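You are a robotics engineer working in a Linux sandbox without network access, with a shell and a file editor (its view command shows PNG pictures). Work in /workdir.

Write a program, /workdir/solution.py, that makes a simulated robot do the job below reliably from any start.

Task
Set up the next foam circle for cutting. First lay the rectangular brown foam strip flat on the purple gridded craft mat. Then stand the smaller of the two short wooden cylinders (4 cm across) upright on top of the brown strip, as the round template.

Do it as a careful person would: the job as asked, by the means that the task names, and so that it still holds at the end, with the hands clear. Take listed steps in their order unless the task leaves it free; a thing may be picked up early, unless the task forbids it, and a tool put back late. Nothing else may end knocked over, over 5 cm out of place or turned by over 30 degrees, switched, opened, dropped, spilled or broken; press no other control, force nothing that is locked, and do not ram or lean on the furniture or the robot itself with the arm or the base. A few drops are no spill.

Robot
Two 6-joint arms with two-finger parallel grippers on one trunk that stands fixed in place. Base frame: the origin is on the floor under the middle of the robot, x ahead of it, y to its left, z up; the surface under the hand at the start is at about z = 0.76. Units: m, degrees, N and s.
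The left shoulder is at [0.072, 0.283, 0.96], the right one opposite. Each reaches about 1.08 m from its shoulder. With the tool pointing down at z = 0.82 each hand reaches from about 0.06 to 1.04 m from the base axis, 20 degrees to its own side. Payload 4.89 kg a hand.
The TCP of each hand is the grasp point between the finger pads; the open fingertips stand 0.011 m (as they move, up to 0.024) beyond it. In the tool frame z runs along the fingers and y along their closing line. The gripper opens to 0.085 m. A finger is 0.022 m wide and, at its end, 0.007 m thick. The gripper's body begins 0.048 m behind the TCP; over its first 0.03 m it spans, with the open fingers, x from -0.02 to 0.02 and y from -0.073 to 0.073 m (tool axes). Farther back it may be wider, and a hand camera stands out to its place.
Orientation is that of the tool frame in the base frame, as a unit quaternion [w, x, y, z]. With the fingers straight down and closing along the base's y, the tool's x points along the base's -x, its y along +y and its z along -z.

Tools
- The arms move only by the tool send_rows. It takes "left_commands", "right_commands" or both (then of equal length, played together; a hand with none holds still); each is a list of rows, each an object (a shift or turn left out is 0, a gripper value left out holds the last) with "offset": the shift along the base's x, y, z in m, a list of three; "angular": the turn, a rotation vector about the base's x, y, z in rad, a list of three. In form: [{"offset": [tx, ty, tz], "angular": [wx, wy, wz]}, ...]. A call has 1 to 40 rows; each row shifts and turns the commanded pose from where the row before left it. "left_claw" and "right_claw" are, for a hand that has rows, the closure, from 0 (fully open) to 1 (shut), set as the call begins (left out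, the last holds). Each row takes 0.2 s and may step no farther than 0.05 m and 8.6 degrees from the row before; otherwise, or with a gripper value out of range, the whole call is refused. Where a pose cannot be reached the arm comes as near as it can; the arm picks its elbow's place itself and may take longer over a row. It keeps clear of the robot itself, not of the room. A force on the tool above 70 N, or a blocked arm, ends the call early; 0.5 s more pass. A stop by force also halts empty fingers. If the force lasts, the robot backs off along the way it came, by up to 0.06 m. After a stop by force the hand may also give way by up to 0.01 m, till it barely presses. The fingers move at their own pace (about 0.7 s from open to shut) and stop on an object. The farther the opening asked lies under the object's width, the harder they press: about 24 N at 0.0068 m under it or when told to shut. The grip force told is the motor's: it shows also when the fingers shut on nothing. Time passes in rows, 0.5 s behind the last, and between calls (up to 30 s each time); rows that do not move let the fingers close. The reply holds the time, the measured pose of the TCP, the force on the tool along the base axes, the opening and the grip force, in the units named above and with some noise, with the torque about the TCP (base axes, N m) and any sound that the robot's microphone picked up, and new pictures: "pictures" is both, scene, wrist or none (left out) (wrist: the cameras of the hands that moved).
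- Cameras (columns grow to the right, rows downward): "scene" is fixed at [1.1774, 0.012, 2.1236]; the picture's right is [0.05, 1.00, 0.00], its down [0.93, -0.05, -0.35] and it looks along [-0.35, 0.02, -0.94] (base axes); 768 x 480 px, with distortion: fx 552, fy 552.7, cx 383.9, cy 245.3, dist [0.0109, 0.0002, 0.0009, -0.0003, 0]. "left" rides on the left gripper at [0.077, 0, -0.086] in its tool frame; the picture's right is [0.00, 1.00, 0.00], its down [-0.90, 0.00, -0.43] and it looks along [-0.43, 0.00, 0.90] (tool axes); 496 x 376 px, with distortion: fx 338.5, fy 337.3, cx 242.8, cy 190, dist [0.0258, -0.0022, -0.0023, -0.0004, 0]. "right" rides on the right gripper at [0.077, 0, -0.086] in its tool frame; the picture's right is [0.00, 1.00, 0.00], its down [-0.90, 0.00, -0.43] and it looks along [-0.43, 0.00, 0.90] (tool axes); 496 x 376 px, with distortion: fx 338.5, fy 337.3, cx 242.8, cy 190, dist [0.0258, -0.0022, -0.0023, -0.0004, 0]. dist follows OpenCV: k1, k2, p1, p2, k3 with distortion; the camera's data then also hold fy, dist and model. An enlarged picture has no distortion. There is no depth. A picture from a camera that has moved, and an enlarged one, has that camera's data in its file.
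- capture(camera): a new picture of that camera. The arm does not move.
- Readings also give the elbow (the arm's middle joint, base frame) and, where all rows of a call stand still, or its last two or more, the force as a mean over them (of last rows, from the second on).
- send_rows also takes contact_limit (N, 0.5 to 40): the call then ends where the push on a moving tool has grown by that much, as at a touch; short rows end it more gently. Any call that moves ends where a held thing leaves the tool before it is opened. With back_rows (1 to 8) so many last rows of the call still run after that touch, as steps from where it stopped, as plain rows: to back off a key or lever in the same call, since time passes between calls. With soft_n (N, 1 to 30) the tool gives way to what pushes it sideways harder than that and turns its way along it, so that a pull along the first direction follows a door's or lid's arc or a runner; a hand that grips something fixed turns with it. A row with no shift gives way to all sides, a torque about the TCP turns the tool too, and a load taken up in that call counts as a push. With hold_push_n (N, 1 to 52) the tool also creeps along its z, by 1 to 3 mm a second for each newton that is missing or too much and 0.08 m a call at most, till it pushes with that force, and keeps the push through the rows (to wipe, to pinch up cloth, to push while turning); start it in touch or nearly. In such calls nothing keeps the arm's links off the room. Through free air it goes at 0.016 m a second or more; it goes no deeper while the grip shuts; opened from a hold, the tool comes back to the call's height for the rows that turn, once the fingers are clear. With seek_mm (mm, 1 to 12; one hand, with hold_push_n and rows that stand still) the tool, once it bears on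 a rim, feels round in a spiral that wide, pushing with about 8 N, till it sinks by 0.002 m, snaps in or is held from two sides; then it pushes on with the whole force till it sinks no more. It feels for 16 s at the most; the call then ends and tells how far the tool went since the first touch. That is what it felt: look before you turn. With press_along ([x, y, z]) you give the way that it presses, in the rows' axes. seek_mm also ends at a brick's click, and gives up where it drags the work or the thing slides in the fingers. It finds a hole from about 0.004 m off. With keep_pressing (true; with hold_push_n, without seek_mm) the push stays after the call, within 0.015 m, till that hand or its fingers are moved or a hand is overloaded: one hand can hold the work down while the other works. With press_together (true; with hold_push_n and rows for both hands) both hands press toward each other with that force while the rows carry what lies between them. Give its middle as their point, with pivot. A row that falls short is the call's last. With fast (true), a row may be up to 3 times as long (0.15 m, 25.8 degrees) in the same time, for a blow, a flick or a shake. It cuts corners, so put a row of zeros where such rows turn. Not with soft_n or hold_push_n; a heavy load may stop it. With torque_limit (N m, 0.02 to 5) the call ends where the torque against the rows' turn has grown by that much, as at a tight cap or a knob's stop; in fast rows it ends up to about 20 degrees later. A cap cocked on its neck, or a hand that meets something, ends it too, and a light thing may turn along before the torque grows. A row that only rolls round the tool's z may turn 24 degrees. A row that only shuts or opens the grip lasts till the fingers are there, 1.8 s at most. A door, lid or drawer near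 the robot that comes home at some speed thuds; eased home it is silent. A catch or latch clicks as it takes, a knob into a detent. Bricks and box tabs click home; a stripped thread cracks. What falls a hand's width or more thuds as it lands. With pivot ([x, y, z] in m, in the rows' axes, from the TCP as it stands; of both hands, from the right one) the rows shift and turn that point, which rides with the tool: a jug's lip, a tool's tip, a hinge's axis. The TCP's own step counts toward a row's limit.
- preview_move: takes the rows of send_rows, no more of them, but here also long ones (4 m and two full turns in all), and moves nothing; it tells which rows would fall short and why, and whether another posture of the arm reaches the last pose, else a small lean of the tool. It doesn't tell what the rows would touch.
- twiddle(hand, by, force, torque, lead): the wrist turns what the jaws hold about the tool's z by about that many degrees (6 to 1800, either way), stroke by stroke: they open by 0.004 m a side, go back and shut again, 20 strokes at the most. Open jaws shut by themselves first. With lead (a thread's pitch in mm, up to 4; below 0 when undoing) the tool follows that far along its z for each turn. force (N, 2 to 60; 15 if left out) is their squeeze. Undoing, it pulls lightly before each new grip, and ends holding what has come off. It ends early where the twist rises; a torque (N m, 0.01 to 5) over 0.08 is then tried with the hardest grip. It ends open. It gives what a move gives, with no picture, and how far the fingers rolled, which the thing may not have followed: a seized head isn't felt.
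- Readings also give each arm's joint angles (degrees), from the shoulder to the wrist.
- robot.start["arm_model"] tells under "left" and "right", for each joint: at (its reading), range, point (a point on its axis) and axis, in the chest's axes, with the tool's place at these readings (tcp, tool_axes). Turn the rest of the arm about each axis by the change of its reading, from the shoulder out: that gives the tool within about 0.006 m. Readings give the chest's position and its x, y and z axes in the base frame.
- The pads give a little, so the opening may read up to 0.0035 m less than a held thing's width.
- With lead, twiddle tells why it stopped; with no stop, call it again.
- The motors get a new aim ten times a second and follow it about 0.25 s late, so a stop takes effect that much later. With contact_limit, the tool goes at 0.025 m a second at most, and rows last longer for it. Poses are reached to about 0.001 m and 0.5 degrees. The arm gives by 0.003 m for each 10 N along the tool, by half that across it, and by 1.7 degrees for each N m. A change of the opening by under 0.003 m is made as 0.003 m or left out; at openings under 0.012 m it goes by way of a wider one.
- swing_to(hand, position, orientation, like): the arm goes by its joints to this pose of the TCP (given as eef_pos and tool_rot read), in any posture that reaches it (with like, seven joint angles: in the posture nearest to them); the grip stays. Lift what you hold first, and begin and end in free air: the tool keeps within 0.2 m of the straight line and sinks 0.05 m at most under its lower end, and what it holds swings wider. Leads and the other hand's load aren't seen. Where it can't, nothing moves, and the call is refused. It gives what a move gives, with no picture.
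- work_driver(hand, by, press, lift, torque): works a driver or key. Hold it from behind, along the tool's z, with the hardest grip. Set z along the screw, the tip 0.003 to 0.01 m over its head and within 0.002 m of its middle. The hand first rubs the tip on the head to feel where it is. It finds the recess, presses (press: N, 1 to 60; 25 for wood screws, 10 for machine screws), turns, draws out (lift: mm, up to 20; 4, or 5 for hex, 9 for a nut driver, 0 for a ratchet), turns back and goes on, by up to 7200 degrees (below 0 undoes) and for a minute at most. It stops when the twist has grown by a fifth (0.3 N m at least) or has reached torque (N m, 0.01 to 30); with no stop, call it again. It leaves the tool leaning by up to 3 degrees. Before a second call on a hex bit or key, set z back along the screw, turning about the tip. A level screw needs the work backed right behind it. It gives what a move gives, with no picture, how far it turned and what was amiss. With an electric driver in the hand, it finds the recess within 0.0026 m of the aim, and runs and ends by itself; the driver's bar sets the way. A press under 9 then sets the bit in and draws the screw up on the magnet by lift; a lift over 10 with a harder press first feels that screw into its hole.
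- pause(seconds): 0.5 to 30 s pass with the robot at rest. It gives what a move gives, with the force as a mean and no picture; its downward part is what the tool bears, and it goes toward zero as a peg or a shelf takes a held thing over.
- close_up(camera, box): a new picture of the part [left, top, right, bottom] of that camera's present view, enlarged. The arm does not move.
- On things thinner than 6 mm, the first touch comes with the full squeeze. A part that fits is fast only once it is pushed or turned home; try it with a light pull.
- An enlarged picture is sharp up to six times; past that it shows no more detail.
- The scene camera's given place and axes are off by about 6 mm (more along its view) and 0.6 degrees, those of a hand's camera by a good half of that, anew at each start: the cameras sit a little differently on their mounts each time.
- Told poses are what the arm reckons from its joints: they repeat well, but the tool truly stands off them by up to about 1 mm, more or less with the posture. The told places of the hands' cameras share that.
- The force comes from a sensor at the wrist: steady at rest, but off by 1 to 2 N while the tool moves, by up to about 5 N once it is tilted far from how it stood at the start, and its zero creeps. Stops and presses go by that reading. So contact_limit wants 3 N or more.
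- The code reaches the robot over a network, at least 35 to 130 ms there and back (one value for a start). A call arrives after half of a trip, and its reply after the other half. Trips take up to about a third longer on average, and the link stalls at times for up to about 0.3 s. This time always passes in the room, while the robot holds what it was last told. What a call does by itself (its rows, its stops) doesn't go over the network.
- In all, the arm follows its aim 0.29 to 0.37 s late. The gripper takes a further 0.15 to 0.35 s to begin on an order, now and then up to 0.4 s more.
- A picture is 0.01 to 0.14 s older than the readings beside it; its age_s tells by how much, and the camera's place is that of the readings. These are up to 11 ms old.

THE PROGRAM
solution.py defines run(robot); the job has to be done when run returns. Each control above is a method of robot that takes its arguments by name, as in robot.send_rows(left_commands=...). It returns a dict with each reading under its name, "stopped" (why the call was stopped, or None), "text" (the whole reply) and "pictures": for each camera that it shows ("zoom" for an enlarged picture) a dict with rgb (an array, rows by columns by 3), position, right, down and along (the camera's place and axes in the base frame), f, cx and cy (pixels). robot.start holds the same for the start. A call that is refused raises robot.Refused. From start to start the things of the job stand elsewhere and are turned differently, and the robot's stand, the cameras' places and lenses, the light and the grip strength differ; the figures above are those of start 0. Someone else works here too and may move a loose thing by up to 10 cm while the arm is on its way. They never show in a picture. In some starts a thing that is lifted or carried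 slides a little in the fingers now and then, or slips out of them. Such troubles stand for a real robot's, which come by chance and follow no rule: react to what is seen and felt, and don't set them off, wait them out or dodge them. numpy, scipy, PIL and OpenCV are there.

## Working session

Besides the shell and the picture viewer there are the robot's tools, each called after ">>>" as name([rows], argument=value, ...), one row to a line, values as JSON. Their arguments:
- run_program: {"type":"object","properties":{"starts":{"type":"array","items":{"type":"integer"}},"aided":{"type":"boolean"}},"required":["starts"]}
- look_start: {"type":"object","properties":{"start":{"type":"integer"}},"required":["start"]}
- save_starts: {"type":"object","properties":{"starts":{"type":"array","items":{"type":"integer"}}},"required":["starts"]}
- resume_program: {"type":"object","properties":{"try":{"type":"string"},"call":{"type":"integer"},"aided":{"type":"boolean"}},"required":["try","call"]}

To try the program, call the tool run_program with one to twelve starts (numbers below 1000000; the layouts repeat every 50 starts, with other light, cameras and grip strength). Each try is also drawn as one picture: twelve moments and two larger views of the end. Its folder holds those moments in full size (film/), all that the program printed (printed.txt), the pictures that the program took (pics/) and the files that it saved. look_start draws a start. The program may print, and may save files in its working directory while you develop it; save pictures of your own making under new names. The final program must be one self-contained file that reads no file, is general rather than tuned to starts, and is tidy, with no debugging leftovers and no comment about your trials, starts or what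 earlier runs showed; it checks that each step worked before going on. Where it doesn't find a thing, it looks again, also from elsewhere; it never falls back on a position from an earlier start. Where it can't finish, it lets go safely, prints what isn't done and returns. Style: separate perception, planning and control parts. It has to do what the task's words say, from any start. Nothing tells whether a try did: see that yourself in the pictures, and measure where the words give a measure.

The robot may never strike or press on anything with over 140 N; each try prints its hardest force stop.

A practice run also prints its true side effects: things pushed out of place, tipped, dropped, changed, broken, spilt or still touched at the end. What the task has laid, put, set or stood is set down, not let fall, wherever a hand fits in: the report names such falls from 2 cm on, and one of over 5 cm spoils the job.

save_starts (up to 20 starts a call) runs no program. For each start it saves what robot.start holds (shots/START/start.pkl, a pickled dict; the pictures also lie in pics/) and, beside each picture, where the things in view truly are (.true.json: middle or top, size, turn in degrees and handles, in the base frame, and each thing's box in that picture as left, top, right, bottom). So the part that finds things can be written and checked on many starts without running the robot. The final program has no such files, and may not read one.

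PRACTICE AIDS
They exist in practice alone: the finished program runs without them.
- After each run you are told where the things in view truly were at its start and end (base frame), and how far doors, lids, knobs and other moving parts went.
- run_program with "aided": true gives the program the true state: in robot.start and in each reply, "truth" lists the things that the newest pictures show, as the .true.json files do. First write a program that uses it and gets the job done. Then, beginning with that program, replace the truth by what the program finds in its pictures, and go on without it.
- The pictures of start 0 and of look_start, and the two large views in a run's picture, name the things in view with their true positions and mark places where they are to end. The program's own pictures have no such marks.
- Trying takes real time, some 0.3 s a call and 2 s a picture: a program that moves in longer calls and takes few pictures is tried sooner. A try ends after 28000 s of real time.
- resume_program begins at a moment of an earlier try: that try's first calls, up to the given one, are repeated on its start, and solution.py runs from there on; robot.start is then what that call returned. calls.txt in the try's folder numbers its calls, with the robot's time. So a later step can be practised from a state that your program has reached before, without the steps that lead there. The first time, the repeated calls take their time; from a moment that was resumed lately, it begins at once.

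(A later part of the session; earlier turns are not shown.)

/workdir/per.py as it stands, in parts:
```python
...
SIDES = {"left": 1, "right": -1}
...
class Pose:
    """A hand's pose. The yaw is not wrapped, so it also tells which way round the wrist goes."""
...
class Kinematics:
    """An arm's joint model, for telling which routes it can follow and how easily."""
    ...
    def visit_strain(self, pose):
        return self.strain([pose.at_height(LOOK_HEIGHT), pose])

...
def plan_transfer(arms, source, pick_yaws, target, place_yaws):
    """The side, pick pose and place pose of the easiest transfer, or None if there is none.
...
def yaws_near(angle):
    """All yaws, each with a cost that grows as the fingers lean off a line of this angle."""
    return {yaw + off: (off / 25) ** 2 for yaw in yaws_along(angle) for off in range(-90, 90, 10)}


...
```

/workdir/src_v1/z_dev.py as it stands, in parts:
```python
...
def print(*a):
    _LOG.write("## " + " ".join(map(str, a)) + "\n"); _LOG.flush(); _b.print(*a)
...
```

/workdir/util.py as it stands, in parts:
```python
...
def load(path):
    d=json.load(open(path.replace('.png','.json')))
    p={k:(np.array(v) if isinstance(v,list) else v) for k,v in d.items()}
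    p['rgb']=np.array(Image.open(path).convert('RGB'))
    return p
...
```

>>> run_program(starts=[10,11,12,13,18,21,27,30,37,39], aided=true)

```text
start 10: the program ran to its end; ended at 328 s after 136 calls; force stops 0; side effects: none; picture: runs/010_start10/film.png
truly, at the start (base frame, m): foam strip middle [0.561, -0.062, 0.761], turned -147.0 degrees; gridded craft mat middle [0.934, 0.008, 0.765], turned -89.0 degrees; small wooden cake tier middle [0.391, 0.292, 0.77], turned -119.0 degrees; green foam scrap middle [0.71, 0.247, 0.765], turned -90.0 degrees; foam strip middle [0.679, -0.335, 0.761], turned -91.0 degrees; pink foam scrap middle [0.733, 0.23, 0.765], turned -90.0 degrees; foam disc middle [0.787, -0.32, 0.765], turned -90.0 degrees; foam strip middle [0.675, -0.39, 0.761], turned -87.0 degrees; doll plate middle [0.787, -0.32, 0.765], turned -90.0 degrees; foam cookie middle [0.765, -0.395, 0.761], turned -90.0 degrees; pencil middle [0.814, 0.396, 0.763], turned -1.0 degrees; right mouse button middle [0.826, 0.282, 0.776], turned to -0.0 degrees (shut 0.0, open 1.0); scroll wheel middle [0.823, 0.27, 0.777], turned to 0.0 degrees (shut 0.0, open 360.0); foam cookie middle [0.79, -0.43, 0.761], turned -90.0 degrees; foam disc middle [0.875, -0.32, 0.765], turned -90.0 degrees; doll plate middle [0.875, -0.32, 0.765], turned -90.0 degrees
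truly, at the end (base frame, m): foam strip middle [0.87, 0.069, 0.767], turned -100.0 degrees; gridded craft mat middle [0.934, 0.008, 0.765], turned -89.0 degrees; small wooden cake tier middle [0.391, 0.292, 0.77], turned -119.0 degrees; punch lever middle [0.717, -0.565, 0.847], turned to -0.0 degrees (shut 0.0, open 20.0); punch ram middle [0.69, -0.565, 0.816], slid to 0.0 (shut 0.0, open 0.022); punch catch drawer middle [0.671, -0.565, 0.769], slid to 0.0 (shut 0.0, open 0.062); circle punch middle [0.705, -0.565, 0.8], turned -90.0 degrees; glue dish middle [0.67, -0.695, 0.771], turned -90.0 degrees; index card middle [0.665, 0.71, 0.761], turned -86.0 degrees; foam strip middle [0.675, -0.39, 0.761], turned -87.0 degrees; large wooden cake tier middle [0.785, -0.485, 0.77], turned -90.0 degrees; rubber stamp middle [0.68, 0.85, 0.799], turned -80.0 degrees; foam strip middle [0.679, -0.335, 0.761], turned -91.0 degrees; foam cookie middle [0.765, -0.395, 0.761], turned -90.0 degrees
truly, parts that move: right mouse button turns from 0 (shut) to 1 (open) degrees: -0 at the start, -0 to -0 on the way, -0 at the end; scroll wheel turns from 0 (shut) to 360 (open) degrees: 0 at the start, 0 to 0 on the way, 0 at the end; punch lever turns from 0 (shut) to 20 (open) degrees: -0 at the start, -0 to -0 on the way, -0 at the end; punch catch drawer slides from 0 (shut) to 62 (open) mm: 0 at the start, 0 to 0 on the way, 0 at the end; left mouse button turns from 0 (shut) to 1 (open) degrees: -0 at the start, -0 to -0 on the way, -0 at the end; punch ram slides from 0 (shut) to 22 (open) mm: 0 at the start, 0 to 0 on the way, 0 at the end
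Setback: the right arm fell short of its goal (None).
Setback: the right arm fell short of its goal (None).
Setback: the right arm fell short of its goal (None).
Setback: the right arm fell short of its goal (None).
Setback: the right arm fell short of its goal (None).
Setback: the right arm fell short of its goal (None).
Setback: the right arm fell short of its goal (None).
Setback: the right arm fell short of its goal (None).
Setback: the right arm fell short of its goal (None).
Setback: the right arm fell short of its goal (None).
Setback: the right arm fell short of its goal (None).
Setback: the right arm fell short of its goal (None).
Setback: the right arm fell short of its goal (None).
Setback: the right arm fell short of its goal (None).
Setback: the right arm fell short of its goal (None).
Setback: the right arm fell short of its goal (None).
Setback: the right arm fell short of its goal (None).
Setback: the right arm fell short of its goal (None).
Setback: the right arm fell short of its goal (None).
Not done: the cylinder is not centred on the strip.

start 11: the program ran to its end; ended at 79 s after 44 calls; force stops 0; side effects: none; picture: runs/010_start11/film.png
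truly, at the start (base frame, m): foam strip middle [0.55, -0.326, 0.761], turned -56.0 degrees; gridded craft mat middle [1.033, -0.042, 0.765], turned -89.0 degrees; small wooden cake tier middle [0.7, -0.066, 0.77], turned -16.0 degrees; green foam scrap middle [0.81, 0.197, 0.765], turned -90.0 degrees; pink foam scrap middle [0.833, 0.18, 0.765], turned -90.0 degrees; scroll wheel middle [0.923, 0.22, 0.777], turned to 0.0 degrees (shut 0.0, open 360.0); left mouse button middle [0.929, 0.208, 0.776], turned to -0.0 degrees (shut 0.0, open 1.0); right mouse button middle [0.926, 0.232, 0.776], turned to -0.0 degrees (shut 0.0, open 1.0); foam strip middle [0.779, -0.385, 0.761], turned -91.0 degrees; computer mouse middle [0.954, 0.223, 0.776], turned -83.0 degrees; pencil middle [0.914, 0.346, 0.763], turned -1.0 degrees; foam strip middle [0.775, -0.44, 0.761], turned -87.0 degrees; middle left desk drawer middle [0.621, 0.251, 0.649], slid to 0.0 (shut 0.0, open 0.32); punch lever middle [0.817, -0.615, 0.847], turned to -0.0 degrees (shut 0.0, open 20.0); punch ram middle [0.79, -0.615, 0.816], slid to 0.0 (shut 0.0, open 0.022); middle right desk drawer middle [0.621, -0.251, 0.649], slid to 0.0 (shut 0.0, open 0.32)
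truly, at the end (base frame, m): foam strip middle [0.977, 0.006, 0.767], turned 89.0 degrees; gridded craft mat middle [1.034, -0.042, 0.765], turned -89.0 degrees; small wooden cake tier middle [0.976, 0.006, 0.778], turned -22.0 degrees; punch ram middle [0.79, -0.615, 0.816], slid to 0.0 (shut 0.0, open 0.022); punch lever middle [0.817, -0.615, 0.847], turned to -0.0 degrees (shut 0.0, open 20.0); punch catch drawer middle [0.771, -0.615, 0.769], slid to 0.0 (shut 0.0, open 0.062); index card middle [0.765, 0.66, 0.761], turned -86.0 degrees; circle punch middle [0.805, -0.615, 0.8], turned -90.0 degrees; foam strip middle [0.775, -0.44, 0.761], turned -87.0 degrees; glue dish middle [0.77, -0.745, 0.771], turned -90.0 degrees
truly, parts that move: scroll wheel turns from 0 (shut) to 360 (open) degrees: 0 at the start, 0 to 0 on the way, 0 at the end; left mouse button turns from 0 (shut) to 1 (open) degrees: -0 at the start, -0 to -0 on the way, -0 at the end; right mouse button turns from 0 (shut) to 1 (open) degrees: -0 at the start, -0 to -0 on the way, -0 at the end; middle left desk drawer slides from 0 (shut) to 320 (open) mm: 0 at the start, 0 to 0 on the way, 0 at the end; punch lever turns from 0 (shut) to 20 (open) degrees: -0 at the start, -0 to -0 on the way, -0 at the end; punch ram slides from 0 (shut) to 22 (open) mm: 0 at the start, 0 to 0 on the way, 0 at the end; middle right desk drawer slides from 0 (shut) to 320 (open) mm: 0 at the start, 0 to 0 on the way, 0 at the end; punch catch drawer slides from 0 (shut) to 62 (open) mm: 0 at the start, 0 to 0 on the way, 0 at the end
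The cylinder stands 0.3 mm along and -0.2 mm across from the strip's middle.
Done: the cylinder stands on the strip, on the mat.

start 12: the program ran to its end; ended at 133 s after 74 calls; force stops 0; side effects: none; picture: runs/010_start12/film.png
truly, at the start (base frame, m): foam strip middle [0.465, -0.218, 0.761], turned -58.0 degrees; gridded craft mat middle [0.983, -0.041, 0.765], turned -89.0 degrees; small wooden cake tier middle [0.572, 0.019, 0.77], turned 157.0 degrees; punch lever middle [0.767, -0.615, 0.847], turned to -0.0 degrees (shut 0.0, open 20.0); green foam scrap middle [0.76, 0.197, 0.765], turned -90.0 degrees; foam strip middle [0.725, -0.44, 0.761], turned -87.0 degrees; foam strip middle [0.729, -0.385, 0.761], turned -91.0 degrees; punch ram middle [0.74, -0.615, 0.816], slid to 0.0 (shut 0.0, open 0.022); pink foam scrap middle [0.783, 0.18, 0.765], turned -90.0 degrees; foam cookie middle [0.815, -0.445, 0.761], turned -90.0 degrees; circle punch middle [0.755, -0.615, 0.8], turned -90.0 degrees; punch catch drawer middle [0.721, -0.615, 0.769], slid to 0.0 (shut 0.0, open 0.062); foam disc middle [0.837, -0.37, 0.765], turned -90.0 degrees; doll plate middle [0.837, -0.37, 0.765], turned -90.0 degrees; foam cookie middle [0.84, -0.48, 0.761], turned -90.0 degrees; large wooden cake tier middle [0.835, -0.535, 0.77], turned -90.0 degrees
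truly, at the end (base frame, m): foam strip middle [0.928, 0.013, 0.767], turned 80.0 degrees; gridded craft mat middle [0.984, -0.041, 0.765], turned -89.0 degrees; small wooden cake tier middle [0.928, 0.013, 0.778], turned 148.0 degrees; punch ram middle [0.74, -0.615, 0.816], slid to 0.0 (shut 0.0, open 0.022); punch lever middle [0.767, -0.615, 0.847], turned to -0.0 degrees (shut 0.0, open 20.0); punch catch drawer middle [0.721, -0.615, 0.769], slid to 0.0 (shut 0.0, open 0.062); index card middle [0.715, 0.66, 0.761], turned -86.0 degrees; circle punch middle [0.755, -0.615, 0.8], turned -90.0 degrees; foam strip middle [0.725, -0.44, 0.761], turned -87.0 degrees; glue dish middle [0.72, -0.745, 0.771], turned -90.0 degrees; foam strip middle [0.729, -0.385, 0.761], turned -91.0 degrees
truly, parts that move: punch lever turns from 0 (shut) to 20 (open) degrees: -0 at the start, -0 to -0 on the way, -0 at the end; punch ram slides from 0 (shut) to 22 (open) mm: 0 at the start, 0 to 0 on the way, 0 at the end; punch catch drawer slides from 0 (shut) to 62 (open) mm: 0 at the start, 0 to 0 on the way, 0 at the end; left mouse button turns from 0 (shut) to 1 (open) degrees: -0 at the start, -0 to -0 on the way, -0 at the end; right mouse button turns from 0 (shut) to 1 (open) degrees: -0 at the start, -0 to -0 on the way, -0 at the end
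Setback: the thing slipped out of the fingers.
Setback: the thing slipped out of the fingers.
The cylinder stands 0.3 mm along and -0.1 mm across from the strip's middle.
Done: the cylinder stands on the strip, on the mat.

start 13: the program ran to its end; ended at 96 s after 51 calls; force stops 0; side effects: none; picture: runs/010_start13/film.png
truly, at the start (base frame, m): foam strip middle [0.576, -0.113, 0.761], turned 59.0 degrees; gridded craft mat middle [0.983, -0.042, 0.765], turned -89.0 degrees; small wooden cake tier middle [0.42, -0.092, 0.77], turned -20.0 degrees; foam strip middle [0.729, -0.385, 0.761], turned -91.0 degrees; foam strip middle [0.725, -0.44, 0.761], turned -87.0 degrees; green foam scrap middle [0.76, 0.197, 0.765], turned -90.0 degrees; pink foam scrap middle [0.783, 0.18, 0.765], turned -90.0 degrees; foam cookie middle [0.815, -0.445, 0.761], turned -90.0 degrees; foam disc middle [0.837, -0.37, 0.765], turned -90.0 degrees; doll plate middle [0.837, -0.37, 0.765], turned -90.0 degrees; punch ram middle [0.74, -0.615, 0.816], slid to 0.0 (shut 0.0, open 0.022); punch lever middle [0.767, -0.615, 0.847], turned to -0.0 degrees (shut 0.0, open 20.0); punch catch drawer middle [0.721, -0.615, 0.769], slid to 0.0 (shut 0.0, open 0.062); foam cookie middle [0.84, -0.48, 0.761], turned -90.0 degrees; scroll wheel middle [0.873, 0.22, 0.777], turned to 0.0 degrees (shut 0.0, open 360.0); left mouse button middle [0.879, 0.208, 0.776], turned to -0.0 degrees (shut 0.0, open 1.0)
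truly, at the end (base frame, m): foam strip middle [0.933, 0.01, 0.767], turned 81.0 degrees; gridded craft mat middle [0.984, -0.042, 0.765], turned -89.0 degrees; small wooden cake tier middle [0.932, 0.01, 0.778], turned -35.0 degrees; punch ram middle [0.74, -0.615, 0.816], slid to 0.0 (shut 0.0, open 0.022); punch lever middle [0.767, -0.615, 0.847], turned to -0.0 degrees (shut 0.0, open 20.0); punch catch drawer middle [0.721, -0.615, 0.769], slid to 0.0 (shut 0.0, open 0.062); index card middle [0.715, 0.66, 0.761], turned -86.0 degrees; circle punch middle [0.755, -0.615, 0.8], turned -90.0 degrees; foam strip middle [0.725, -0.44, 0.761], turned -87.0 degrees; glue dish middle [0.72, -0.745, 0.771], turned -90.0 degrees; rubber stamp middle [0.73, 0.8, 0.799], turned -80.0 degrees; foam strip middle [0.729, -0.385, 0.761], turned -91.0 degrees
truly, parts that move: punch ram slides from 0 (shut) to 22 (open) mm: 0 at the start, 0 to 0 on the way, 0 at the end; punch lever turns from 0 (shut) to 20 (open) degrees: -0 at the start, -0 to -0 on the way, -0 at the end; punch catch drawer slides from 0 (shut) to 62 (open) mm: 0 at the start, 0 to 0 on the way, 0 at the end; scroll wheel turns from 0 (shut) to 360 (open) degrees: 0 at the start, 0 to 0 on the way, 0 at the end; left mouse button turns from 0 (shut) to 1 (open) degrees: -0 at the start, -0 to -0 on the way, -0 at the end; right mouse button turns from 0 (shut) to 1 (open) degrees: -0 at the start, -0 to -0 on the way, -0 at the end
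Setback: the hand's camera did not see the thing.
The cylinder stands 0.5 mm along and -0.3 mm across from the strip's middle.
Done: the cylinder stands on the strip, on the mat.

start 18: the program ran to its end; ended at 81 s after 46 calls; force stops 0; side effects: none; picture: runs/010_start18/film.png
truly, at the start (base frame, m): foam strip middle [0.422, 0.061, 0.761], turned -157.0 degrees; gridded craft mat middle [0.984, 0.008, 0.765], turned -89.0 degrees; small wooden cake tier middle [0.408, 0.304, 0.77], turned -100.0 degrees; foam strip middle [0.729, -0.335, 0.761], turned -91.0 degrees; foam disc middle [0.837, -0.32, 0.765], turned -90.0 degrees; doll plate middle [0.837, -0.32, 0.765], turned -90.0 degrees; foam strip middle [0.725, -0.39, 0.761], turned -87.0 degrees; green foam scrap middle [0.76, 0.247, 0.765], turned -90.0 degrees; pencil middle [0.864, 0.396, 0.763], turned -1.0 degrees; pink foam scrap middle [0.783, 0.23, 0.765], turned -90.0 degrees; foam cookie middle [0.815, -0.395, 0.761], turned -90.0 degrees; right mouse button middle [0.876, 0.282, 0.776], turned to -0.0 degrees (shut 0.0, open 1.0); scroll wheel middle [0.873, 0.27, 0.777], turned to 0.0 degrees (shut 0.0, open 360.0); foam disc middle [0.925, -0.32, 0.765], turned -90.0 degrees; doll plate middle [0.925, -0.32, 0.765], turned -90.0 degrees; left mouse button middle [0.879, 0.258, 0.776], turned to -0.0 degrees (shut 0.0, open 1.0)
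truly, at the end (base frame, m): foam strip middle [0.936, 0.034, 0.767], turned 101.0 degrees; gridded craft mat middle [0.984, 0.008, 0.765], turned -89.0 degrees; small wooden cake tier middle [0.936, 0.035, 0.778], turned 138.0 degrees; punch ram middle [0.74, -0.565, 0.816], slid to 0.0 (shut 0.0, open 0.022); punch lever middle [0.767, -0.565, 0.847], turned to -0.0 degrees (shut 0.0, open 20.0); punch catch drawer middle [0.721, -0.565, 0.769], slid to 0.0 (shut 0.0, open 0.062); glue dish middle [0.72, -0.695, 0.771], turned -90.0 degrees; circle punch middle [0.755, -0.565, 0.8], turned -90.0 degrees; foam strip middle [0.725, -0.39, 0.761], turned -87.0 degrees
truly, parts that move: right mouse button turns from 0 (shut) to 1 (open) degrees: -0 at the start, -0 to -0 on the way, -0 at the end; scroll wheel turns from 0 (shut) to 360 (open) degrees: 0 at the start, 0 to 0 on the way, 0 at the end; left mouse button turns from 0 (shut) to 1 (open) degrees: -0 at the start, -0 to -0 on the way, -0 at the end; middle left desk drawer slides from 0 (shut) to 320 (open) mm: 0 at the start, 0 to 0 on the way, 0 at the end; punch ram slides from 0 (shut) to 22 (open) mm: 0 at the start, 0 to 0 on the way, 0 at the end; punch lever turns from 0 (shut) to 20 (open) degrees: -0 at the start, -0 to -0 on the way, -0 at the end; punch catch drawer slides from 0 (shut) to 62 (open) mm: 0 at the start, 0 to 0 on the way, 0 at the end
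The cylinder stands 0.0 mm along and 0.2 mm across from the strip's middle.
Done: the cylinder stands on the strip, on the mat.

start 21: the program ran to its end; ended at 142 s after 79 calls; force stops 0; side effects: none; picture: runs/010_start21/film.png
truly, at the start (base frame, m): foam strip middle [0.419, -0.112, 0.761], turned -103.0 degrees; gridded craft mat middle [0.983, -0.041, 0.765], turned -89.0 degrees; small wooden cake tier middle [0.605, -0.145, 0.77], turned -126.0 degrees; green foam scrap middle [0.76, 0.197, 0.765], turned -90.0 degrees; pink foam scrap middle [0.783, 0.18, 0.765], turned -90.0 degrees; scroll wheel middle [0.873, 0.22, 0.777], turned to 0.0 degrees (shut 0.0, open 360.0); right mouse button middle [0.876, 0.233, 0.776], turned to -0.0 degrees (shut 0.0, open 1.0); left mouse button middle [0.879, 0.208, 0.776], turned to -0.0 degrees (shut 0.0, open 1.0); computer mouse middle [0.903, 0.224, 0.776], turned -83.0 degrees; pencil middle [0.863, 0.346, 0.763], turned -1.0 degrees; foam strip middle [0.729, -0.385, 0.761], turned -91.0 degrees; foam strip middle [0.725, -0.44, 0.761], turned -87.0 degrees; desk pad calendar middle [0.954, 0.016, 0.762], turned -90.0 degrees; punch ram middle [0.74, -0.615, 0.816], slid to 0.0 (shut 0.0, open 0.022); punch lever middle [0.767, -0.615, 0.847], turned to -0.0 degrees (shut 0.0, open 20.0); foam cookie middle [0.815, -0.445, 0.761], turned -90.0 degrees
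truly, at the end (base frame, m): foam strip middle [0.919, -0.079, 0.767], turned -100.0 degrees; gridded craft mat middle [0.984, -0.042, 0.765], turned -89.0 degrees; small wooden cake tier middle [0.919, -0.079, 0.778], turned -117.0 degrees; punch ram middle [0.74, -0.615, 0.816], slid to 0.0 (shut 0.0, open 0.022); punch lever middle [0.767, -0.615, 0.847], turned to -0.0 degrees (shut 0.0, open 20.0); punch catch drawer middle [0.721, -0.615, 0.769], slid to 0.0 (shut 0.0, open 0.062); index card middle [0.715, 0.66, 0.761], turned -86.0 degrees; circle punch middle [0.755, -0.615, 0.8], turned -90.0 degrees; foam strip middle [0.725, -0.44, 0.761], turned -87.0 degrees; glue dish middle [0.72, -0.745, 0.771], turned -90.0 degrees; foam strip middle [0.729, -0.385, 0.761], turned -91.0 degrees
truly, parts that move: scroll wheel turns from 0 (shut) to 360 (open) degrees: 0 at the start, 0 to 0 on the way, 0 at the end; right mouse button turns from 0 (shut) to 1 (open) degrees: -0 at the start, -0 to -0 on the way, -0 at the end; left mouse button turns from 0 (shut) to 1 (open) degrees: -0 at the start, -0 to -0 on the way, -0 at the end; punch ram slides from 0 (shut) to 22 (open) mm: 0 at the start, 0 to 0 on the way, 0 at the end; punch lever turns from 0 (shut) to 20 (open) degrees: -0 at the start, -0 to -0 on the way, -0 at the end; punch catch drawer slides from 0 (shut) to 62 (open) mm: 0 at the start, 0 to 0 on the way, 0 at the end
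Setback: the thing slipped out of the fingers.
Setback: the thing slipped out of the fingers.
The cylinder stands -0.2 mm along and -0.4 mm across from the strip's middle.
Done: the cylinder stands on the strip, on the mat.

start 27: the program ran to its end; ended at 79 s after 43 calls; force stops 0; side effects: none; picture: runs/010_start27/film.png
truly, at the start (base frame, m): foam strip middle [0.379, -0.323, 0.761], turned -47.0 degrees; gridded craft mat middle [0.933, -0.092, 0.765], turned -89.0 degrees; small wooden cake tier middle [0.434, 0.193, 0.77], turned 122.0 degrees; foam strip middle [0.679, -0.435, 0.761], turned -91.0 degrees; foam disc middle [0.787, -0.42, 0.765], turned -90.0 degrees; green foam scrap middle [0.71, 0.147, 0.765], turned -90.0 degrees; doll plate middle [0.787, -0.42, 0.765], turned -90.0 degrees; foam strip middle [0.675, -0.49, 0.761], turned -87.0 degrees; pink foam scrap middle [0.733, 0.13, 0.765], turned -90.0 degrees; foam cookie middle [0.765, -0.495, 0.761], turned -90.0 degrees; scroll wheel middle [0.823, 0.17, 0.777], turned to 0.0 degrees (shut 0.0, open 360.0); right mouse button middle [0.826, 0.182, 0.776], turned to -0.0 degrees (shut 0.0, open 1.0); pencil middle [0.814, 0.296, 0.763], turned -1.0 degrees; left mouse button middle [0.829, 0.158, 0.776], turned to -0.0 degrees (shut 0.0, open 1.0); foam disc middle [0.875, -0.42, 0.765], turned -90.0 degrees; foam cookie middle [0.79, -0.53, 0.761], turned -90.0 degrees
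truly, at the end (base frame, m): foam strip middle [0.859, -0.032, 0.767], turned 81.0 degrees; gridded craft mat middle [0.934, -0.092, 0.765], turned -89.0 degrees; small wooden cake tier middle [0.859, -0.032, 0.778], turned 43.0 degrees; punch lever middle [0.717, -0.665, 0.847], turned to -0.0 degrees (shut 0.0, open 20.0); punch ram middle [0.69, -0.665, 0.816], slid to 0.0 (shut 0.0, open 0.022); index card middle [0.665, 0.61, 0.761], turned -86.0 degrees; punch catch drawer middle [0.671, -0.665, 0.769], slid to 0.0 (shut 0.0, open 0.062); foam strip middle [0.675, -0.49, 0.761], turned -87.0 degrees; circle punch middle [0.705, -0.665, 0.8], turned -90.0 degrees; foam strip middle [0.679, -0.435, 0.761], turned -91.0 degrees; glue dish middle [0.67, -0.795, 0.771], turned -90.0 degrees; large wooden cake tier middle [0.785, -0.585, 0.77], turned -90.0 degrees; foam cookie middle [0.765, -0.495, 0.761], turned -90.0 degrees; foam cookie middle [0.79, -0.53, 0.761], turned -90.0 degrees
truly, parts that move: scroll wheel turns from 0 (shut) to 360 (open) degrees: 0 at the start, 0 to 0 on the way, 0 at the end; right mouse button turns from 0 (shut) to 1 (open) degrees: -0 at the start, -0 to -0 on the way, -0 at the end; left mouse button turns from 0 (shut) to 1 (open) degrees: -0 at the start, -0 to -0 on the way, -0 at the end; middle right desk drawer slides from 0 (shut) to 320 (open) mm: 0 at the start, 0 to 0 on the way, 0 at the end; punch lever turns from 0 (shut) to 20 (open) degrees: -0 at the start, -0 to -0 on the way, -0 at the end; punch ram slides from 0 (shut) to 22 (open) mm: 0 at the start, 0 to 0 on the way, 0 at the end; punch catch drawer slides from 0 (shut) to 62 (open) mm: 0 at the start, 0 to 0 on the way, 0 at the end
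The cylinder stands 0.0 mm along and 0.4 mm across from the strip's middle.
Done: the cylinder stands on the strip, on the mat.

start 30: the program ran to its end; ended at 81 s after 42 calls; force stops 0; side effects: none; picture: runs/010_start30/film.png
truly, at the start (base frame, m): foam strip middle [0.506, -0.305, 0.761], turned -166.0 degrees; gridded craft mat middle [0.983, -0.041, 0.765], turned -89.0 degrees; small wooden cake tier middle [0.615, -0.1, 0.77], turned -21.0 degrees; foam strip middle [0.729, -0.385, 0.761], turned -91.0 degrees; foam strip middle [0.725, -0.44, 0.761], turned -87.0 degrees; foam disc middle [0.837, -0.37, 0.765], turned -90.0 degrees; foam cookie middle [0.815, -0.445, 0.761], turned -90.0 degrees; doll plate middle [0.837, -0.37, 0.765], turned -90.0 degrees; punch lever middle [0.767, -0.615, 0.847], turned to -0.0 degrees (shut 0.0, open 20.0); foam cookie middle [0.84, -0.48, 0.761], turned -90.0 degrees; punch ram middle [0.74, -0.615, 0.816], slid to 0.0 (shut 0.0, open 0.022); large wooden cake tier middle [0.835, -0.535, 0.77], turned -90.0 degrees; punch catch drawer middle [0.721, -0.615, 0.769], slid to 0.0 (shut 0.0, open 0.062); circle punch middle [0.755, -0.615, 0.8], turned -90.0 degrees; foam disc middle [0.925, -0.37, 0.765], turned -90.0 degrees; doll plate middle [0.925, -0.37, 0.765], turned -90.0 degrees
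truly, at the end (base frame, m): foam strip middle [0.928, 0.005, 0.767], turned -100.0 degrees; gridded craft mat middle [0.984, -0.041, 0.765], turned -89.0 degrees; small wooden cake tier middle [0.927, 0.005, 0.778], turned -1.0 degrees; punch ram middle [0.74, -0.615, 0.816], slid to 0.0 (shut 0.0, open 0.022); punch lever middle [0.767, -0.615, 0.847], turned to -0.0 degrees (shut 0.0, open 20.0); punch catch drawer middle [0.721, -0.615, 0.769], slid to 0.0 (shut 0.0, open 0.062); index card middle [0.715, 0.66, 0.761], turned -86.0 degrees; circle punch middle [0.755, -0.615, 0.8], turned -90.0 degrees; foam strip middle [0.725, -0.44, 0.761], turned -87.0 degrees; glue dish middle [0.72, -0.745, 0.771], turned -90.0 degrees; rubber stamp middle [0.73, 0.8, 0.799], turned -80.0 degrees; foam strip middle [0.729, -0.385, 0.761], turned -91.0 degrees
truly, parts that move: punch lever turns from 0 (shut) to 20 (open) degrees: -0 at the start, -0 to -0 on the way, -0 at the end; punch ram slides from 0 (shut) to 22 (open) mm: 0 at the start, 0 to 0 on the way, 0 at the end; punch catch drawer slides from 0 (shut) to 62 (open) mm: 0 at the start, 0 to 0 on the way, 0 at the end; left mouse button turns from 0 (shut) to 1 (open) degrees: -0 at the start, -0 to -0 on the way, -0 at the end; scroll wheel turns from 0 (shut) to 360 (open) degrees: 0 at the start, 0 to 0 on the way, 0 at the end; right mouse button turns from 0 (shut) to 1 (open) degrees: -0 at the start, -0 to -0 on the way, -0 at the end
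The cylinder stands 0.0 mm along and 0.1 mm across from the strip's middle.
Done: the cylinder stands on the strip, on the mat.

start 37: the program ran to its end; ended at 106 s after 57 calls; force stops 0; side effects: none; picture: runs/010_start37/film.png
truly, at the start (base frame, m): foam strip middle [0.572, -0.232, 0.761], turned -105.0 degrees; gridded craft mat middle [1.033, -0.042, 0.765], turned -89.0 degrees; small wooden cake tier middle [0.47, 0.194, 0.77], turned 115.0 degrees; green foam scrap middle [0.81, 0.197, 0.765], turned -90.0 degrees; pink foam scrap middle [0.833, 0.18, 0.765], turned -90.0 degrees; middle right desk drawer middle [0.621, -0.251, 0.649], slid to 0.0 (shut 0.0, open 0.32); pencil middle [0.914, 0.346, 0.763], turned -1.0 degrees; scroll wheel middle [0.923, 0.22, 0.777], turned to 0.0 degrees (shut 0.0, open 360.0); foam strip middle [0.779, -0.385, 0.761], turned -91.0 degrees; right mouse button middle [0.926, 0.232, 0.776], turned to -0.0 degrees (shut 0.0, open 1.0); left mouse button middle [0.929, 0.208, 0.776], turned to -0.0 degrees (shut 0.0, open 1.0); foam strip middle [0.775, -0.44, 0.761], turned -87.0 degrees; computer mouse middle [0.954, 0.223, 0.776], turned -83.0 degrees; floss bobbin middle [0.971, 0.373, 0.763], turned -30.0 degrees
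truly, at the end (base frame, m): foam strip middle [0.974, 0.003, 0.767], turned -90.0 degrees; gridded craft mat middle [1.034, -0.042, 0.765], turned -89.0 degrees; small wooden cake tier middle [0.975, 0.002, 0.778], turned 32.0 degrees; punch ram middle [0.79, -0.615, 0.816], slid to 0.0 (shut 0.0, open 0.022); punch lever middle [0.817, -0.615, 0.847], turned to -0.0 degrees (shut 0.0, open 20.0); punch catch drawer middle [0.771, -0.615, 0.769], slid to 0.0 (shut 0.0, open 0.062); index card middle [0.765, 0.66, 0.761], turned -86.0 degrees; circle punch middle [0.805, -0.615, 0.8], turned -90.0 degrees; foam strip middle [0.775, -0.44, 0.761], turned -87.0 degrees; glue dish middle [0.77, -0.745, 0.771], turned -90.0 degrees
truly, parts that move: middle right desk drawer slides from 0 (shut) to 320 (open) mm: 0 at the start, 0 to 0 on the way, 0 at the end; scroll wheel turns from 0 (shut) to 360 (open) degrees: 0 at the start, 0 to 0 on the way, 0 at the end; right mouse button turns from 0 (shut) to 1 (open) degrees: -0 at the start, -0 to -0 on the way, -0 at the end; left mouse button turns from 0 (shut) to 1 (open) degrees: -0 at the start, -0 to -0 on the way, -0 at the end; punch ram slides from 0 (shut) to 22 (open) mm: 0 at the start, 0 to 0 on the way, 0 at the end; punch lever turns from 0 (shut) to 20 (open) degrees: -0 at the start, -0 to -0 on the way, -0 at the end; punch catch drawer slides from 0 (shut) to 62 (open) mm: 0 at the start, 0 to 0 on the way, 0 at the end
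Setback: the thing slipped out of the fingers.
The cylinder stands -0.8 mm along and 0.5 mm across from the strip's middle.
Done: the cylinder stands on the strip, on the mat.

start 39: the program ran to its end; ended at 82 s after 42 calls; force stops 0; side effects: none; picture: runs/010_start39/film.png
truly, at the start (base frame, m): foam strip middle [0.54, -0.329, 0.761], turned 62.0 degrees; gridded craft mat middle [1.033, -0.041, 0.765], turned -89.0 degrees; small wooden cake tier middle [0.67, 0.024, 0.77], turned -92.0 degrees; green foam scrap middle [0.81, 0.197, 0.765], turned -90.0 degrees; foam strip middle [0.779, -0.385, 0.761], turned -91.0 degrees; foam strip middle [0.775, -0.44, 0.761], turned -87.0 degrees; middle right desk drawer middle [0.621, -0.251, 0.649], slid to 0.0 (shut 0.0, open 0.32); pink foam scrap middle [0.833, 0.18, 0.765], turned -90.0 degrees
truly, at the end (base frame, m): foam strip middle [0.98, 0.013, 0.767], turned -90.0 degrees; gridded craft mat middle [1.033, -0.042, 0.765], turned -89.0 degrees; small wooden cake tier middle [0.979, 0.013, 0.778], turned -97.0 degrees; punch ram middle [0.79, -0.615, 0.816], slid to 0.0 (shut 0.0, open 0.022); punch lever middle [0.817, -0.615, 0.847], turned to -0.0 degrees (shut 0.0, open 20.0); punch catch drawer middle [0.771, -0.615, 0.769], slid to 0.0 (shut 0.0, open 0.062); index card middle [0.765, 0.66, 0.761], turned -86.0 degrees; circle punch middle [0.805, -0.615, 0.8], turned -90.0 degrees; foam strip middle [0.775, -0.44, 0.761], turned -87.0 degrees; glue dish middle [0.77, -0.745, 0.771], turned -90.0 degrees
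truly, parts that move: middle right desk drawer slides from 0 (shut) to 320 (open) mm: 0 at the start, 0 to 0 on the way, 0 at the end; punch ram slides from 0 (shut) to 22 (open) mm: 0 at the start, 0 to 0 on the way, 0 at the end; punch lever turns from 0 (shut) to 20 (open) degrees: -0 at the start, -0 to -0 on the way, -0 at the end; punch catch drawer slides from 0 (shut) to 62 (open) mm: 0 at the start, 0 to 0 on the way, 0 at the end; left mouse button turns from 0 (shut) to 1 (open) degrees: -0 at the start, -0 to -0 on the way, -0 at the end; scroll wheel turns from 0 (shut) to 360 (open) degrees: 0 at the start, 0 to 0 on the way, 0 at the end; right mouse button turns from 0 (shut) to 1 (open) degrees: -0 at the start, -0 to -0 on the way, -0 at the end
The cylinder stands 0.3 mm along and -0.0 mm across from the strip's middle.
Done: the cylinder stands on the strip, on the mat.
```

```bash
cd /workdir && cut -c1-190 runs/010_start10/log.txt | sed -n '17,34p'; echo; cut -c1-190 runs/010_start13/log.txt | grep -B7 -A6 "## Setback"; echo;  cut -c1-160 runs/010_start21/log.txt | grep "capt\|##"; cut -c1-160 runs/010_start12/log.txt | grep "capt\|##"
```

```text
17 send right t=32.1 n=4 [0.864, 0.0699, 0.8707] F[0.6, 0.7, -0.5] op=0.0604 g=0.0 J[28, 63, 0, 46, 135, 109, -147] 
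18 capt right t=None [('foam ', [0.87, 0.069, 0.767], -100.0, 0), ('small', [0.391, 0.292, 0.77], -119.0, 0)]
19 send right t=33.4 n=2 [0.8637, 0.07, 0.925] F[0.7, 0.6, 0.0] op=0.0604 g=0.0 J[28, 60, 0, 43, 129, 109, -147] 
20 send right t=38.9 n=24 [0.4896, -0.5802, 1.0624] F[-0.3, 0.8, -0.2] op=0.0604 g=0.0 J[-38, -6, 0, 108, 102, 90, -38] 
21 capt scene t=None [('foam ', [0.87, 0.069, 0.767], -100.0, 0), ('small', [0.391, 0.292, 0.77], -119.0, 0)]
22 capt scene t=None [('foam ', [0.87, 0.069, 0.767], -100.0, 0), ('small', [0.391, 0.292, 0.77], -119.0, 0)]
23 send right t=47.0 n=24 [0.3854, 0.2929, 0.9245] F[0.4, 1.0, -0.3] op=0.0604 g=0.2 J[64, 42, 0, 73, 128, 120, -114] 
24 capt right t=None [('foam ', [0.87, 0.069, 0.767], -100.0, 0), ('small', [0.391, 0.292, 0.77], -119.0, 0)]
25 send right t=48.2 n=3 [0.3853, 0.2931, 0.8773] F[0.7, 1.0, 0.7] op=0.0604 g=0.0 J[64, 45, 0, 75, 133, 120, -114] 
## Setback: the right arm fell short of its goal (None).
26 send right t=49.3 n=2 [0.3852, 0.2928, 0.9242] F[0.5, 0.9, -0.5] op=0.0604 g=0.0 J[64, 42, 0, 73, 128, 120, -114] 
27 send right t=54.9 n=24 [0.4894, -0.5803, 1.0627] F[-0.7, 0.6, -0.2] op=0.0604 g=0.0 J[-38, -6, 0, 108, 102, 90, -38] 
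28 capt scene t=None [('foam ', [0.87, 0.069, 0.767], -100.0, 0), ('small', [0.391, 0.292, 0.77], -119.0, 0)]
29 send right t=63.2 n=24 [0.3859, 0.2924, 0.9241] F[0.5, 0.9, 0.0] op=0.0604 g=0.0 J[64, 42, 0, 73, 128, 120, -114] 
30 capt right t=None [('foam ', [0.87, 0.069, 0.767], -100.0, 0), ('small', [0.391, 0.292, 0.77], -119.0, 0)]
31 send right t=64.5 n=3 [0.3845, 0.2933, 0.8767] F[0.6, 0.9, 0.0] op=0.0604 g=0.1 J[65, 45, 0, 75, 133, 120, -114] 
## Setback: the right arm fell short of its goal (None).
32 send right t=66.4 n=2 [0.3845, 0.2932, 0.9233] F[0.2, 0.3, 0.1] op=0.0604 g=0.2 J[65, 42, 0, 73, 127, 120, -114] 

21 capt scene t=None [('foam ', [0.932, 0.01, 0.767], 81.0, 0), ('small', [0.42, -0.092, 0.77], -20.0, 0)]
22 send right t=48.3 n=18 [0.4174, -0.0912, 0.9243] F[1.4, 0.4, 2.8] op=0.0596 g=0.1 J[42, 12, 0, 115, 123, 122, -82] 
23 capt right t=None [('foam ', [0.932, 0.01, 0.767], 81.0, 0), ('small', [0.42, -0.092, 0.77], -20.0, 0)]
24 send right t=49.9 n=3 [0.4158, -0.0875, 0.8193] F[0.9, 0.7, 3.2] op=0.0596 g=0.1 J[42, 24, 0, 120, 140, 122, -82] 
25 capt right t=None [('foam ', [0.932, 0.01, 0.767], 81.0, 0), ('small', [0.436, -0.034, 0.77], -29.0, 0)]
26 send right t=51.6 n=3 [0.4167, -0.0871, 0.9244] F[0.5, 0.7, 2.2] op=0.0596 g=0.0 J[42, 12, 0, 115, 123, 121, -82] 
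27 capt right t=None [('foam ', [0.932, 0.01, 0.767], 81.0, 0), ('small', [0.439, -0.02, 0.77], -29.0, 0)]
## Setback: the hand's camera did not see the thing.
28 send right t=56.2 n=18 [0.4897, -0.5806, 1.062] F[0.3, 0.0, 0.9] op=0.0596 g=0.0 J[-38, -6, 0, 107, 101, 90, -38] 
29 capt scene t=None [('foam ', [0.932, 0.01, 0.767], 81.0, 0), ('small', [0.439, -0.02, 0.77], -29.0, 0)]
30 send right t=63.2 n=24 [0.4353, -0.0203, 0.9248] F[-0.6, -0.9, 1.7] op=0.0596 g=0.0 J[43, 13, 0, 123, 159, 113, -137] 
31 capt right t=None [('foam ', [0.932, 0.01, 0.767], 81.0, 0), ('small', [0.439, -0.02, 0.77], -29.0, 0)]
32 send right t=64.8 n=3 [0.4328, -0.0194, 0.8193] F[-1.5, -1.1, 2.5] op=0.0596 g=0.1 J[43, 27, 0, 127, 176, 113, -137] 
33 capt right t=None [('foam ', [0.932, 0.01, 0.767], 81.0, 0), ('small', [0.439, -0.02, 0.77], -29.0, 0)]

3 capt scene t=None [('foam ', [0.419, -0.112, 0.761], -103.0, 0), ('small', [0.605, -0.145, 0.77], -126.0, 0)]
5 capt right t=None [('foam ', [0.419, -0.112, 0.761], -103.0, 0), ('small', [0.605, -0.145, 0.77], -126.0, 0)]
7 capt right t=None [('foam ', [0.419, -0.112, 0.761], -103.0, 0), ('small', [0.605, -0.145, 0.77], -126.0, 0)]
## Setback: the thing slipped out of the fingers.
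17 capt scene t=None [('foam ', [0.586, -0.038, 0.761], -103.0, 0), ('small', [0.605, -0.145, 0.77], -126.0, 0)]
19 capt right t=None [('foam ', [0.586, -0.038, 0.761], -103.0, 0), ('small', [0.605, -0.145, 0.77], -126.0, 0)]
21 capt right t=None [('foam ', [0.586, -0.038, 0.761], -103.0, 0), ('small', [0.605, -0.145, 0.77], -126.0, 0)]
## Setback: the thing slipped out of the fingers.
31 capt scene t=None [('foam ', [0.845, 0.006, 0.766], -106.0, 0), ('small', [0.605, -0.145, 0.77], -126.0, 0)]
33 capt right t=None [('foam ', [0.845, 0.006, 0.766], -106.0, 0), ('small', [0.605, -0.145, 0.77], -126.0, 0)]
35 capt right t=None [('foam ', [0.845, 0.006, 0.766], -106.0, 0), ('small', [0.605, -0.145, 0.77], -126.0, 0)]
37 capt right t=None [('foam ', [0.845, 0.006, 0.766], -106.0, 0), ('small', [0.605, -0.145, 0.77], -126.0, 0)]
39 capt right t=None [('foam ', [0.845, 0.006, 0.766], -106.0, 0), ('small', [0.605, -0.145, 0.77], -126.0, 0)]
41 capt right t=None [('foam ', [0.845, 0.006, 0.766], -106.0, 0), ('small', [0.605, -0.145, 0.77], -126.0, 0)]
43 capt right t=None [('foam ', [0.845, 0.006, 0.766], -106.0, 0), ('small', [0.605, -0.145, 0.77], -126.0, 0)]
53 capt right t=None [('foam ', [0.919, -0.079, 0.767], -100.0, 0), ('small', [0.605, -0.145, 0.77], -126.0, 0)]
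56 capt scene t=None [('foam ', [0.919, -0.079, 0.767], -100.0, 0), ('small', [0.605, -0.145, 0.77], -126.0, 0)]
57 capt scene t=None [('foam ', [0.919, -0.079, 0.767], -100.0, 0), ('small', [0.605, -0.145, 0.77], -126.0, 0)]
59 capt right t=None [('foam ', [0.919, -0.079, 0.767], -100.0, 0), ('small', [0.605, -0.145, 0.77], -126.0, 0)]
61 capt right t=None [('foam ', [0.919, -0.079, 0.767], -100.0, 0), ('small', [0.605, -0.145, 0.77], -126.0, 0)]
69 capt right t=None [('foam ', [0.919, -0.079, 0.767], -100.0, 0), ('small', [0.917, -0.077, 0.798], -118.0, 0)]
71 capt right t=None [('foam ', [0.919, -0.079, 0.767], -100.0, 0), ('small', [0.92, -0.079, 0.787], -117.0, 0)]
76 capt right t=None [('foam ', [0.919, -0.079, 0.767], -100.0, 0), ('small', [0.919, -0.079, 0.778], -117.0, 0)]
## The cylinder stands -0.2 mm along and -0.4 mm across from the strip's middle.
79 capt scene t=None [('foam ', [0.919, -0.079, 0.767], -100.0, 0), ('small', [0.919, -0.079, 0.778], -117.0, 0)]
## Done: the cylinder stands on the strip, on the mat.
3 capt scene t=None [('foam ', [0.465, -0.218, 0.761], -58.0, 0), ('small', [0.572, 0.019, 0.77], 157.0, 0)]
5 capt right t=None [('foam ', [0.465, -0.218, 0.761], -58.0, 0), ('small', [0.572, 0.019, 0.77], 157.0, 0)]
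7 capt right t=None [('foam ', [0.465, -0.218, 0.761], -58.0, 0), ('small', [0.572, 0.019, 0.77], 157.0, 0)]
## Setback: the thing slipped out of the fingers.
17 capt scene t=None [('foam ', [0.613, -0.143, 0.761], -14.0, 0), ('small', [0.572, 0.019, 0.77], 157.0, 0)]
19 capt right t=None [('foam ', [0.613, -0.143, 0.761], -14.0, 0), ('small', [0.572, 0.019, 0.77], 157.0, 0)]
21 capt right t=None [('foam ', [0.613, -0.143, 0.761], -14.0, 0), ('small', [0.572, 0.019, 0.77], 157.0, 0)]
## Setback: the thing slipped out of the fingers.
31 capt scene t=None [('foam ', [0.781, -0.061, 0.765], 34.0, 0), ('small', [0.572, 0.019, 0.77], 157.0, 0)]
33 capt right t=None [('foam ', [0.781, -0.061, 0.765], 34.0, 0), ('small', [0.572, 0.019, 0.77], 157.0, 0)]
35 capt right t=None [('foam ', [0.781, -0.061, 0.765], 34.0, 0), ('small', [0.572, 0.019, 0.77], 157.0, 0)]
45 capt right t=None [('foam ', [0.928, 0.013, 0.767], 80.0, 0), ('small', [0.572, 0.019, 0.77], 157.0, 0)]
48 capt scene t=None [('foam ', [0.928, 0.013, 0.767], 80.0, 0), ('small', [0.572, 0.019, 0.77], 157.0, 0)]
49 capt scene t=None [('foam ', [0.928, 0.013, 0.767], 80.0, 0), ('small', [0.572, 0.019, 0.77], 157.0, 0)]
51 capt right t=None [('foam ', [0.928, 0.013, 0.767], 80.0, 0), ('small', [0.572, 0.019, 0.77], 157.0, 0)]
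53 capt right t=None [('foam ', [0.928, 0.013, 0.767], 80.0, 0), ('small', [0.6, 0.063, 0.77], 155.0, 0)]
55 capt right t=None [('foam ', [0.928, 0.013, 0.767], 80.0, 0), ('small', [0.605, 0.071, 0.77], 155.0, 0)]
57 capt right t=None [('foam ', [0.928, 0.013, 0.767], 80.0, 0), ('small', [0.605, 0.071, 0.77], 155.0, 0)]
64 capt right t=None [('foam ', [0.928, 0.013, 0.767], 80.0, 0), ('small', [0.928, 0.014, 0.799], 148.0, 0)]
66 capt right t=None [('foam ', [0.928, 0.013, 0.767], 80.0, 0), ('small', [0.928, 0.013, 0.786], 148.0, 1)]
71 capt right t=None [('foam ', [0.928, 0.013, 0.767], 80.0, 0), ('small', [0.928, 0.013, 0.778], 148.0, 0)]
## The cylinder stands 0.3 mm along and -0.1 mm across from the strip's middle.
74 capt scene t=None [('foam ', [0.928, 0.013, 0.767], 80.0, 0), ('small', [0.928, 0.013, 0.778], 148.0, 0)]
## Done: the cylinder stands on the strip, on the mat.
```

```bash
cd /workdir && python - <<'EOF'
import pickle
from per import *
s=pickle.load(open('shots/10/start.pkl','rb'))
arms={k:Kinematics(s,k) for k in SIDES}
print(s['arm_model']['left'])
for side in SIDES:
    for pitch in (32,42,20):
        out=[]
        for yaw in range(-200,201,25):
            pose=Pose(np.array([0.391,0.292,0.76]),yaw,pitch)
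            st=arms[side].visit_strain(pose)
            out.append(f"{yaw}:{st:.2f}")
        print(side,pitch,' '.join(out))
print(plan_transfer(arms,np.array([0.391,0.292]),range(-200,201,25),np.array([0.87,0.069]),yaws_near(-10)))
EOF
```

```text
{'at': [-11.55, 0.61, 0.0, 114.81, 115.4, 89.99, -11.56], 'range': [[-170.0, 170.0], [-95.0, 112.0], [0.0, 0.0], [2.0, 164.0], [-66.0, 273.0], [-170.0, 170.0], [-175.0, 175.0]], 'point': [[0.06, 0.42, 0.0], [0.0876, 0.2848, 0.0], [0.0876, 0.2848, 0.0], [0.0658, 0.414, 0.425], [0.4127, 0.4849, 0.2567], [0.4382, 0.3605, 0.2567], [0.5361, 0.3805, 0.1567]], 'axis': [[0.0, 0.0, -1.0], [-0.2002, 0.9798, 0.0], [0.0, 0.0, 0.0], [-0.2002, 0.9798, 0.0], [0.2002, -0.9798, 0.0], [0.9798, 0.2002, -0.0002], [0.0002, 0.0002, 1.0]], 'slides': [False, False, False, False, False, False, False], 'tcp': [0.5361, 0.3805, 0.0147], 'tool_axes': [[-1.0, 0.0002, 0.0002], [0.0002, 1.0, -0.0002], [-0.0002, -0.0002, -1.0]]}
left 32 -200:inf -175:inf -150:inf -125:inf -100:0.80 -75:0.24 -50:0.04 -25:0.00 0:0.01 25:0.09 50:0.42 75:inf 100:inf 125:inf 150:inf 175:inf 200:inf
left 42 -200:inf -175:inf -150:inf -125:inf -100:0.53 -75:0.05 -50:0.00 -25:0.00 0:0.00 25:0.00 50:0.17 75:0.95 100:inf 125:inf 150:inf 175:inf 200:inf
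left 20 -200:inf -175:inf -150:inf -125:inf -100:inf -75:0.65 -50:0.38 -25:0.28 0:0.30 25:0.47 50:0.83 75:inf 100:inf 125:inf 150:inf 175:inf 200:inf
right 32 -200:inf -175:inf -150:inf -125:inf -100:0.10 -75:0.00 -50:0.00 -25:0.00 0:0.00 25:inf 50:inf 75:inf 100:inf 125:0.00 150:0.00 175:0.00 200:0.00
right 42 -200:inf -175:inf -150:inf -125:inf -100:0.15 -75:0.00 -50:0.00 -25:0.00 0:0.25 25:inf 50:inf 75:inf 100:inf 125:0.38 150:0.00 175:0.00 200:0.00
right 20 -200:inf -175:inf -150:inf -125:inf -100:0.09 -75:0.00 -50:0.00 -25:0.00 0:0.00 25:0.00 50:0.07 75:0.08 100:0.00 125:0.00 150:0.00 175:0.00 200:0.00
('right', Pose(point=array([0.391, 0.292, 0.76 ]), yaw=175, pitch=32), Pose(point=array([0.87 , 0.069, 0.76 ]), yaw=np.int64(170), pitch=32))
```

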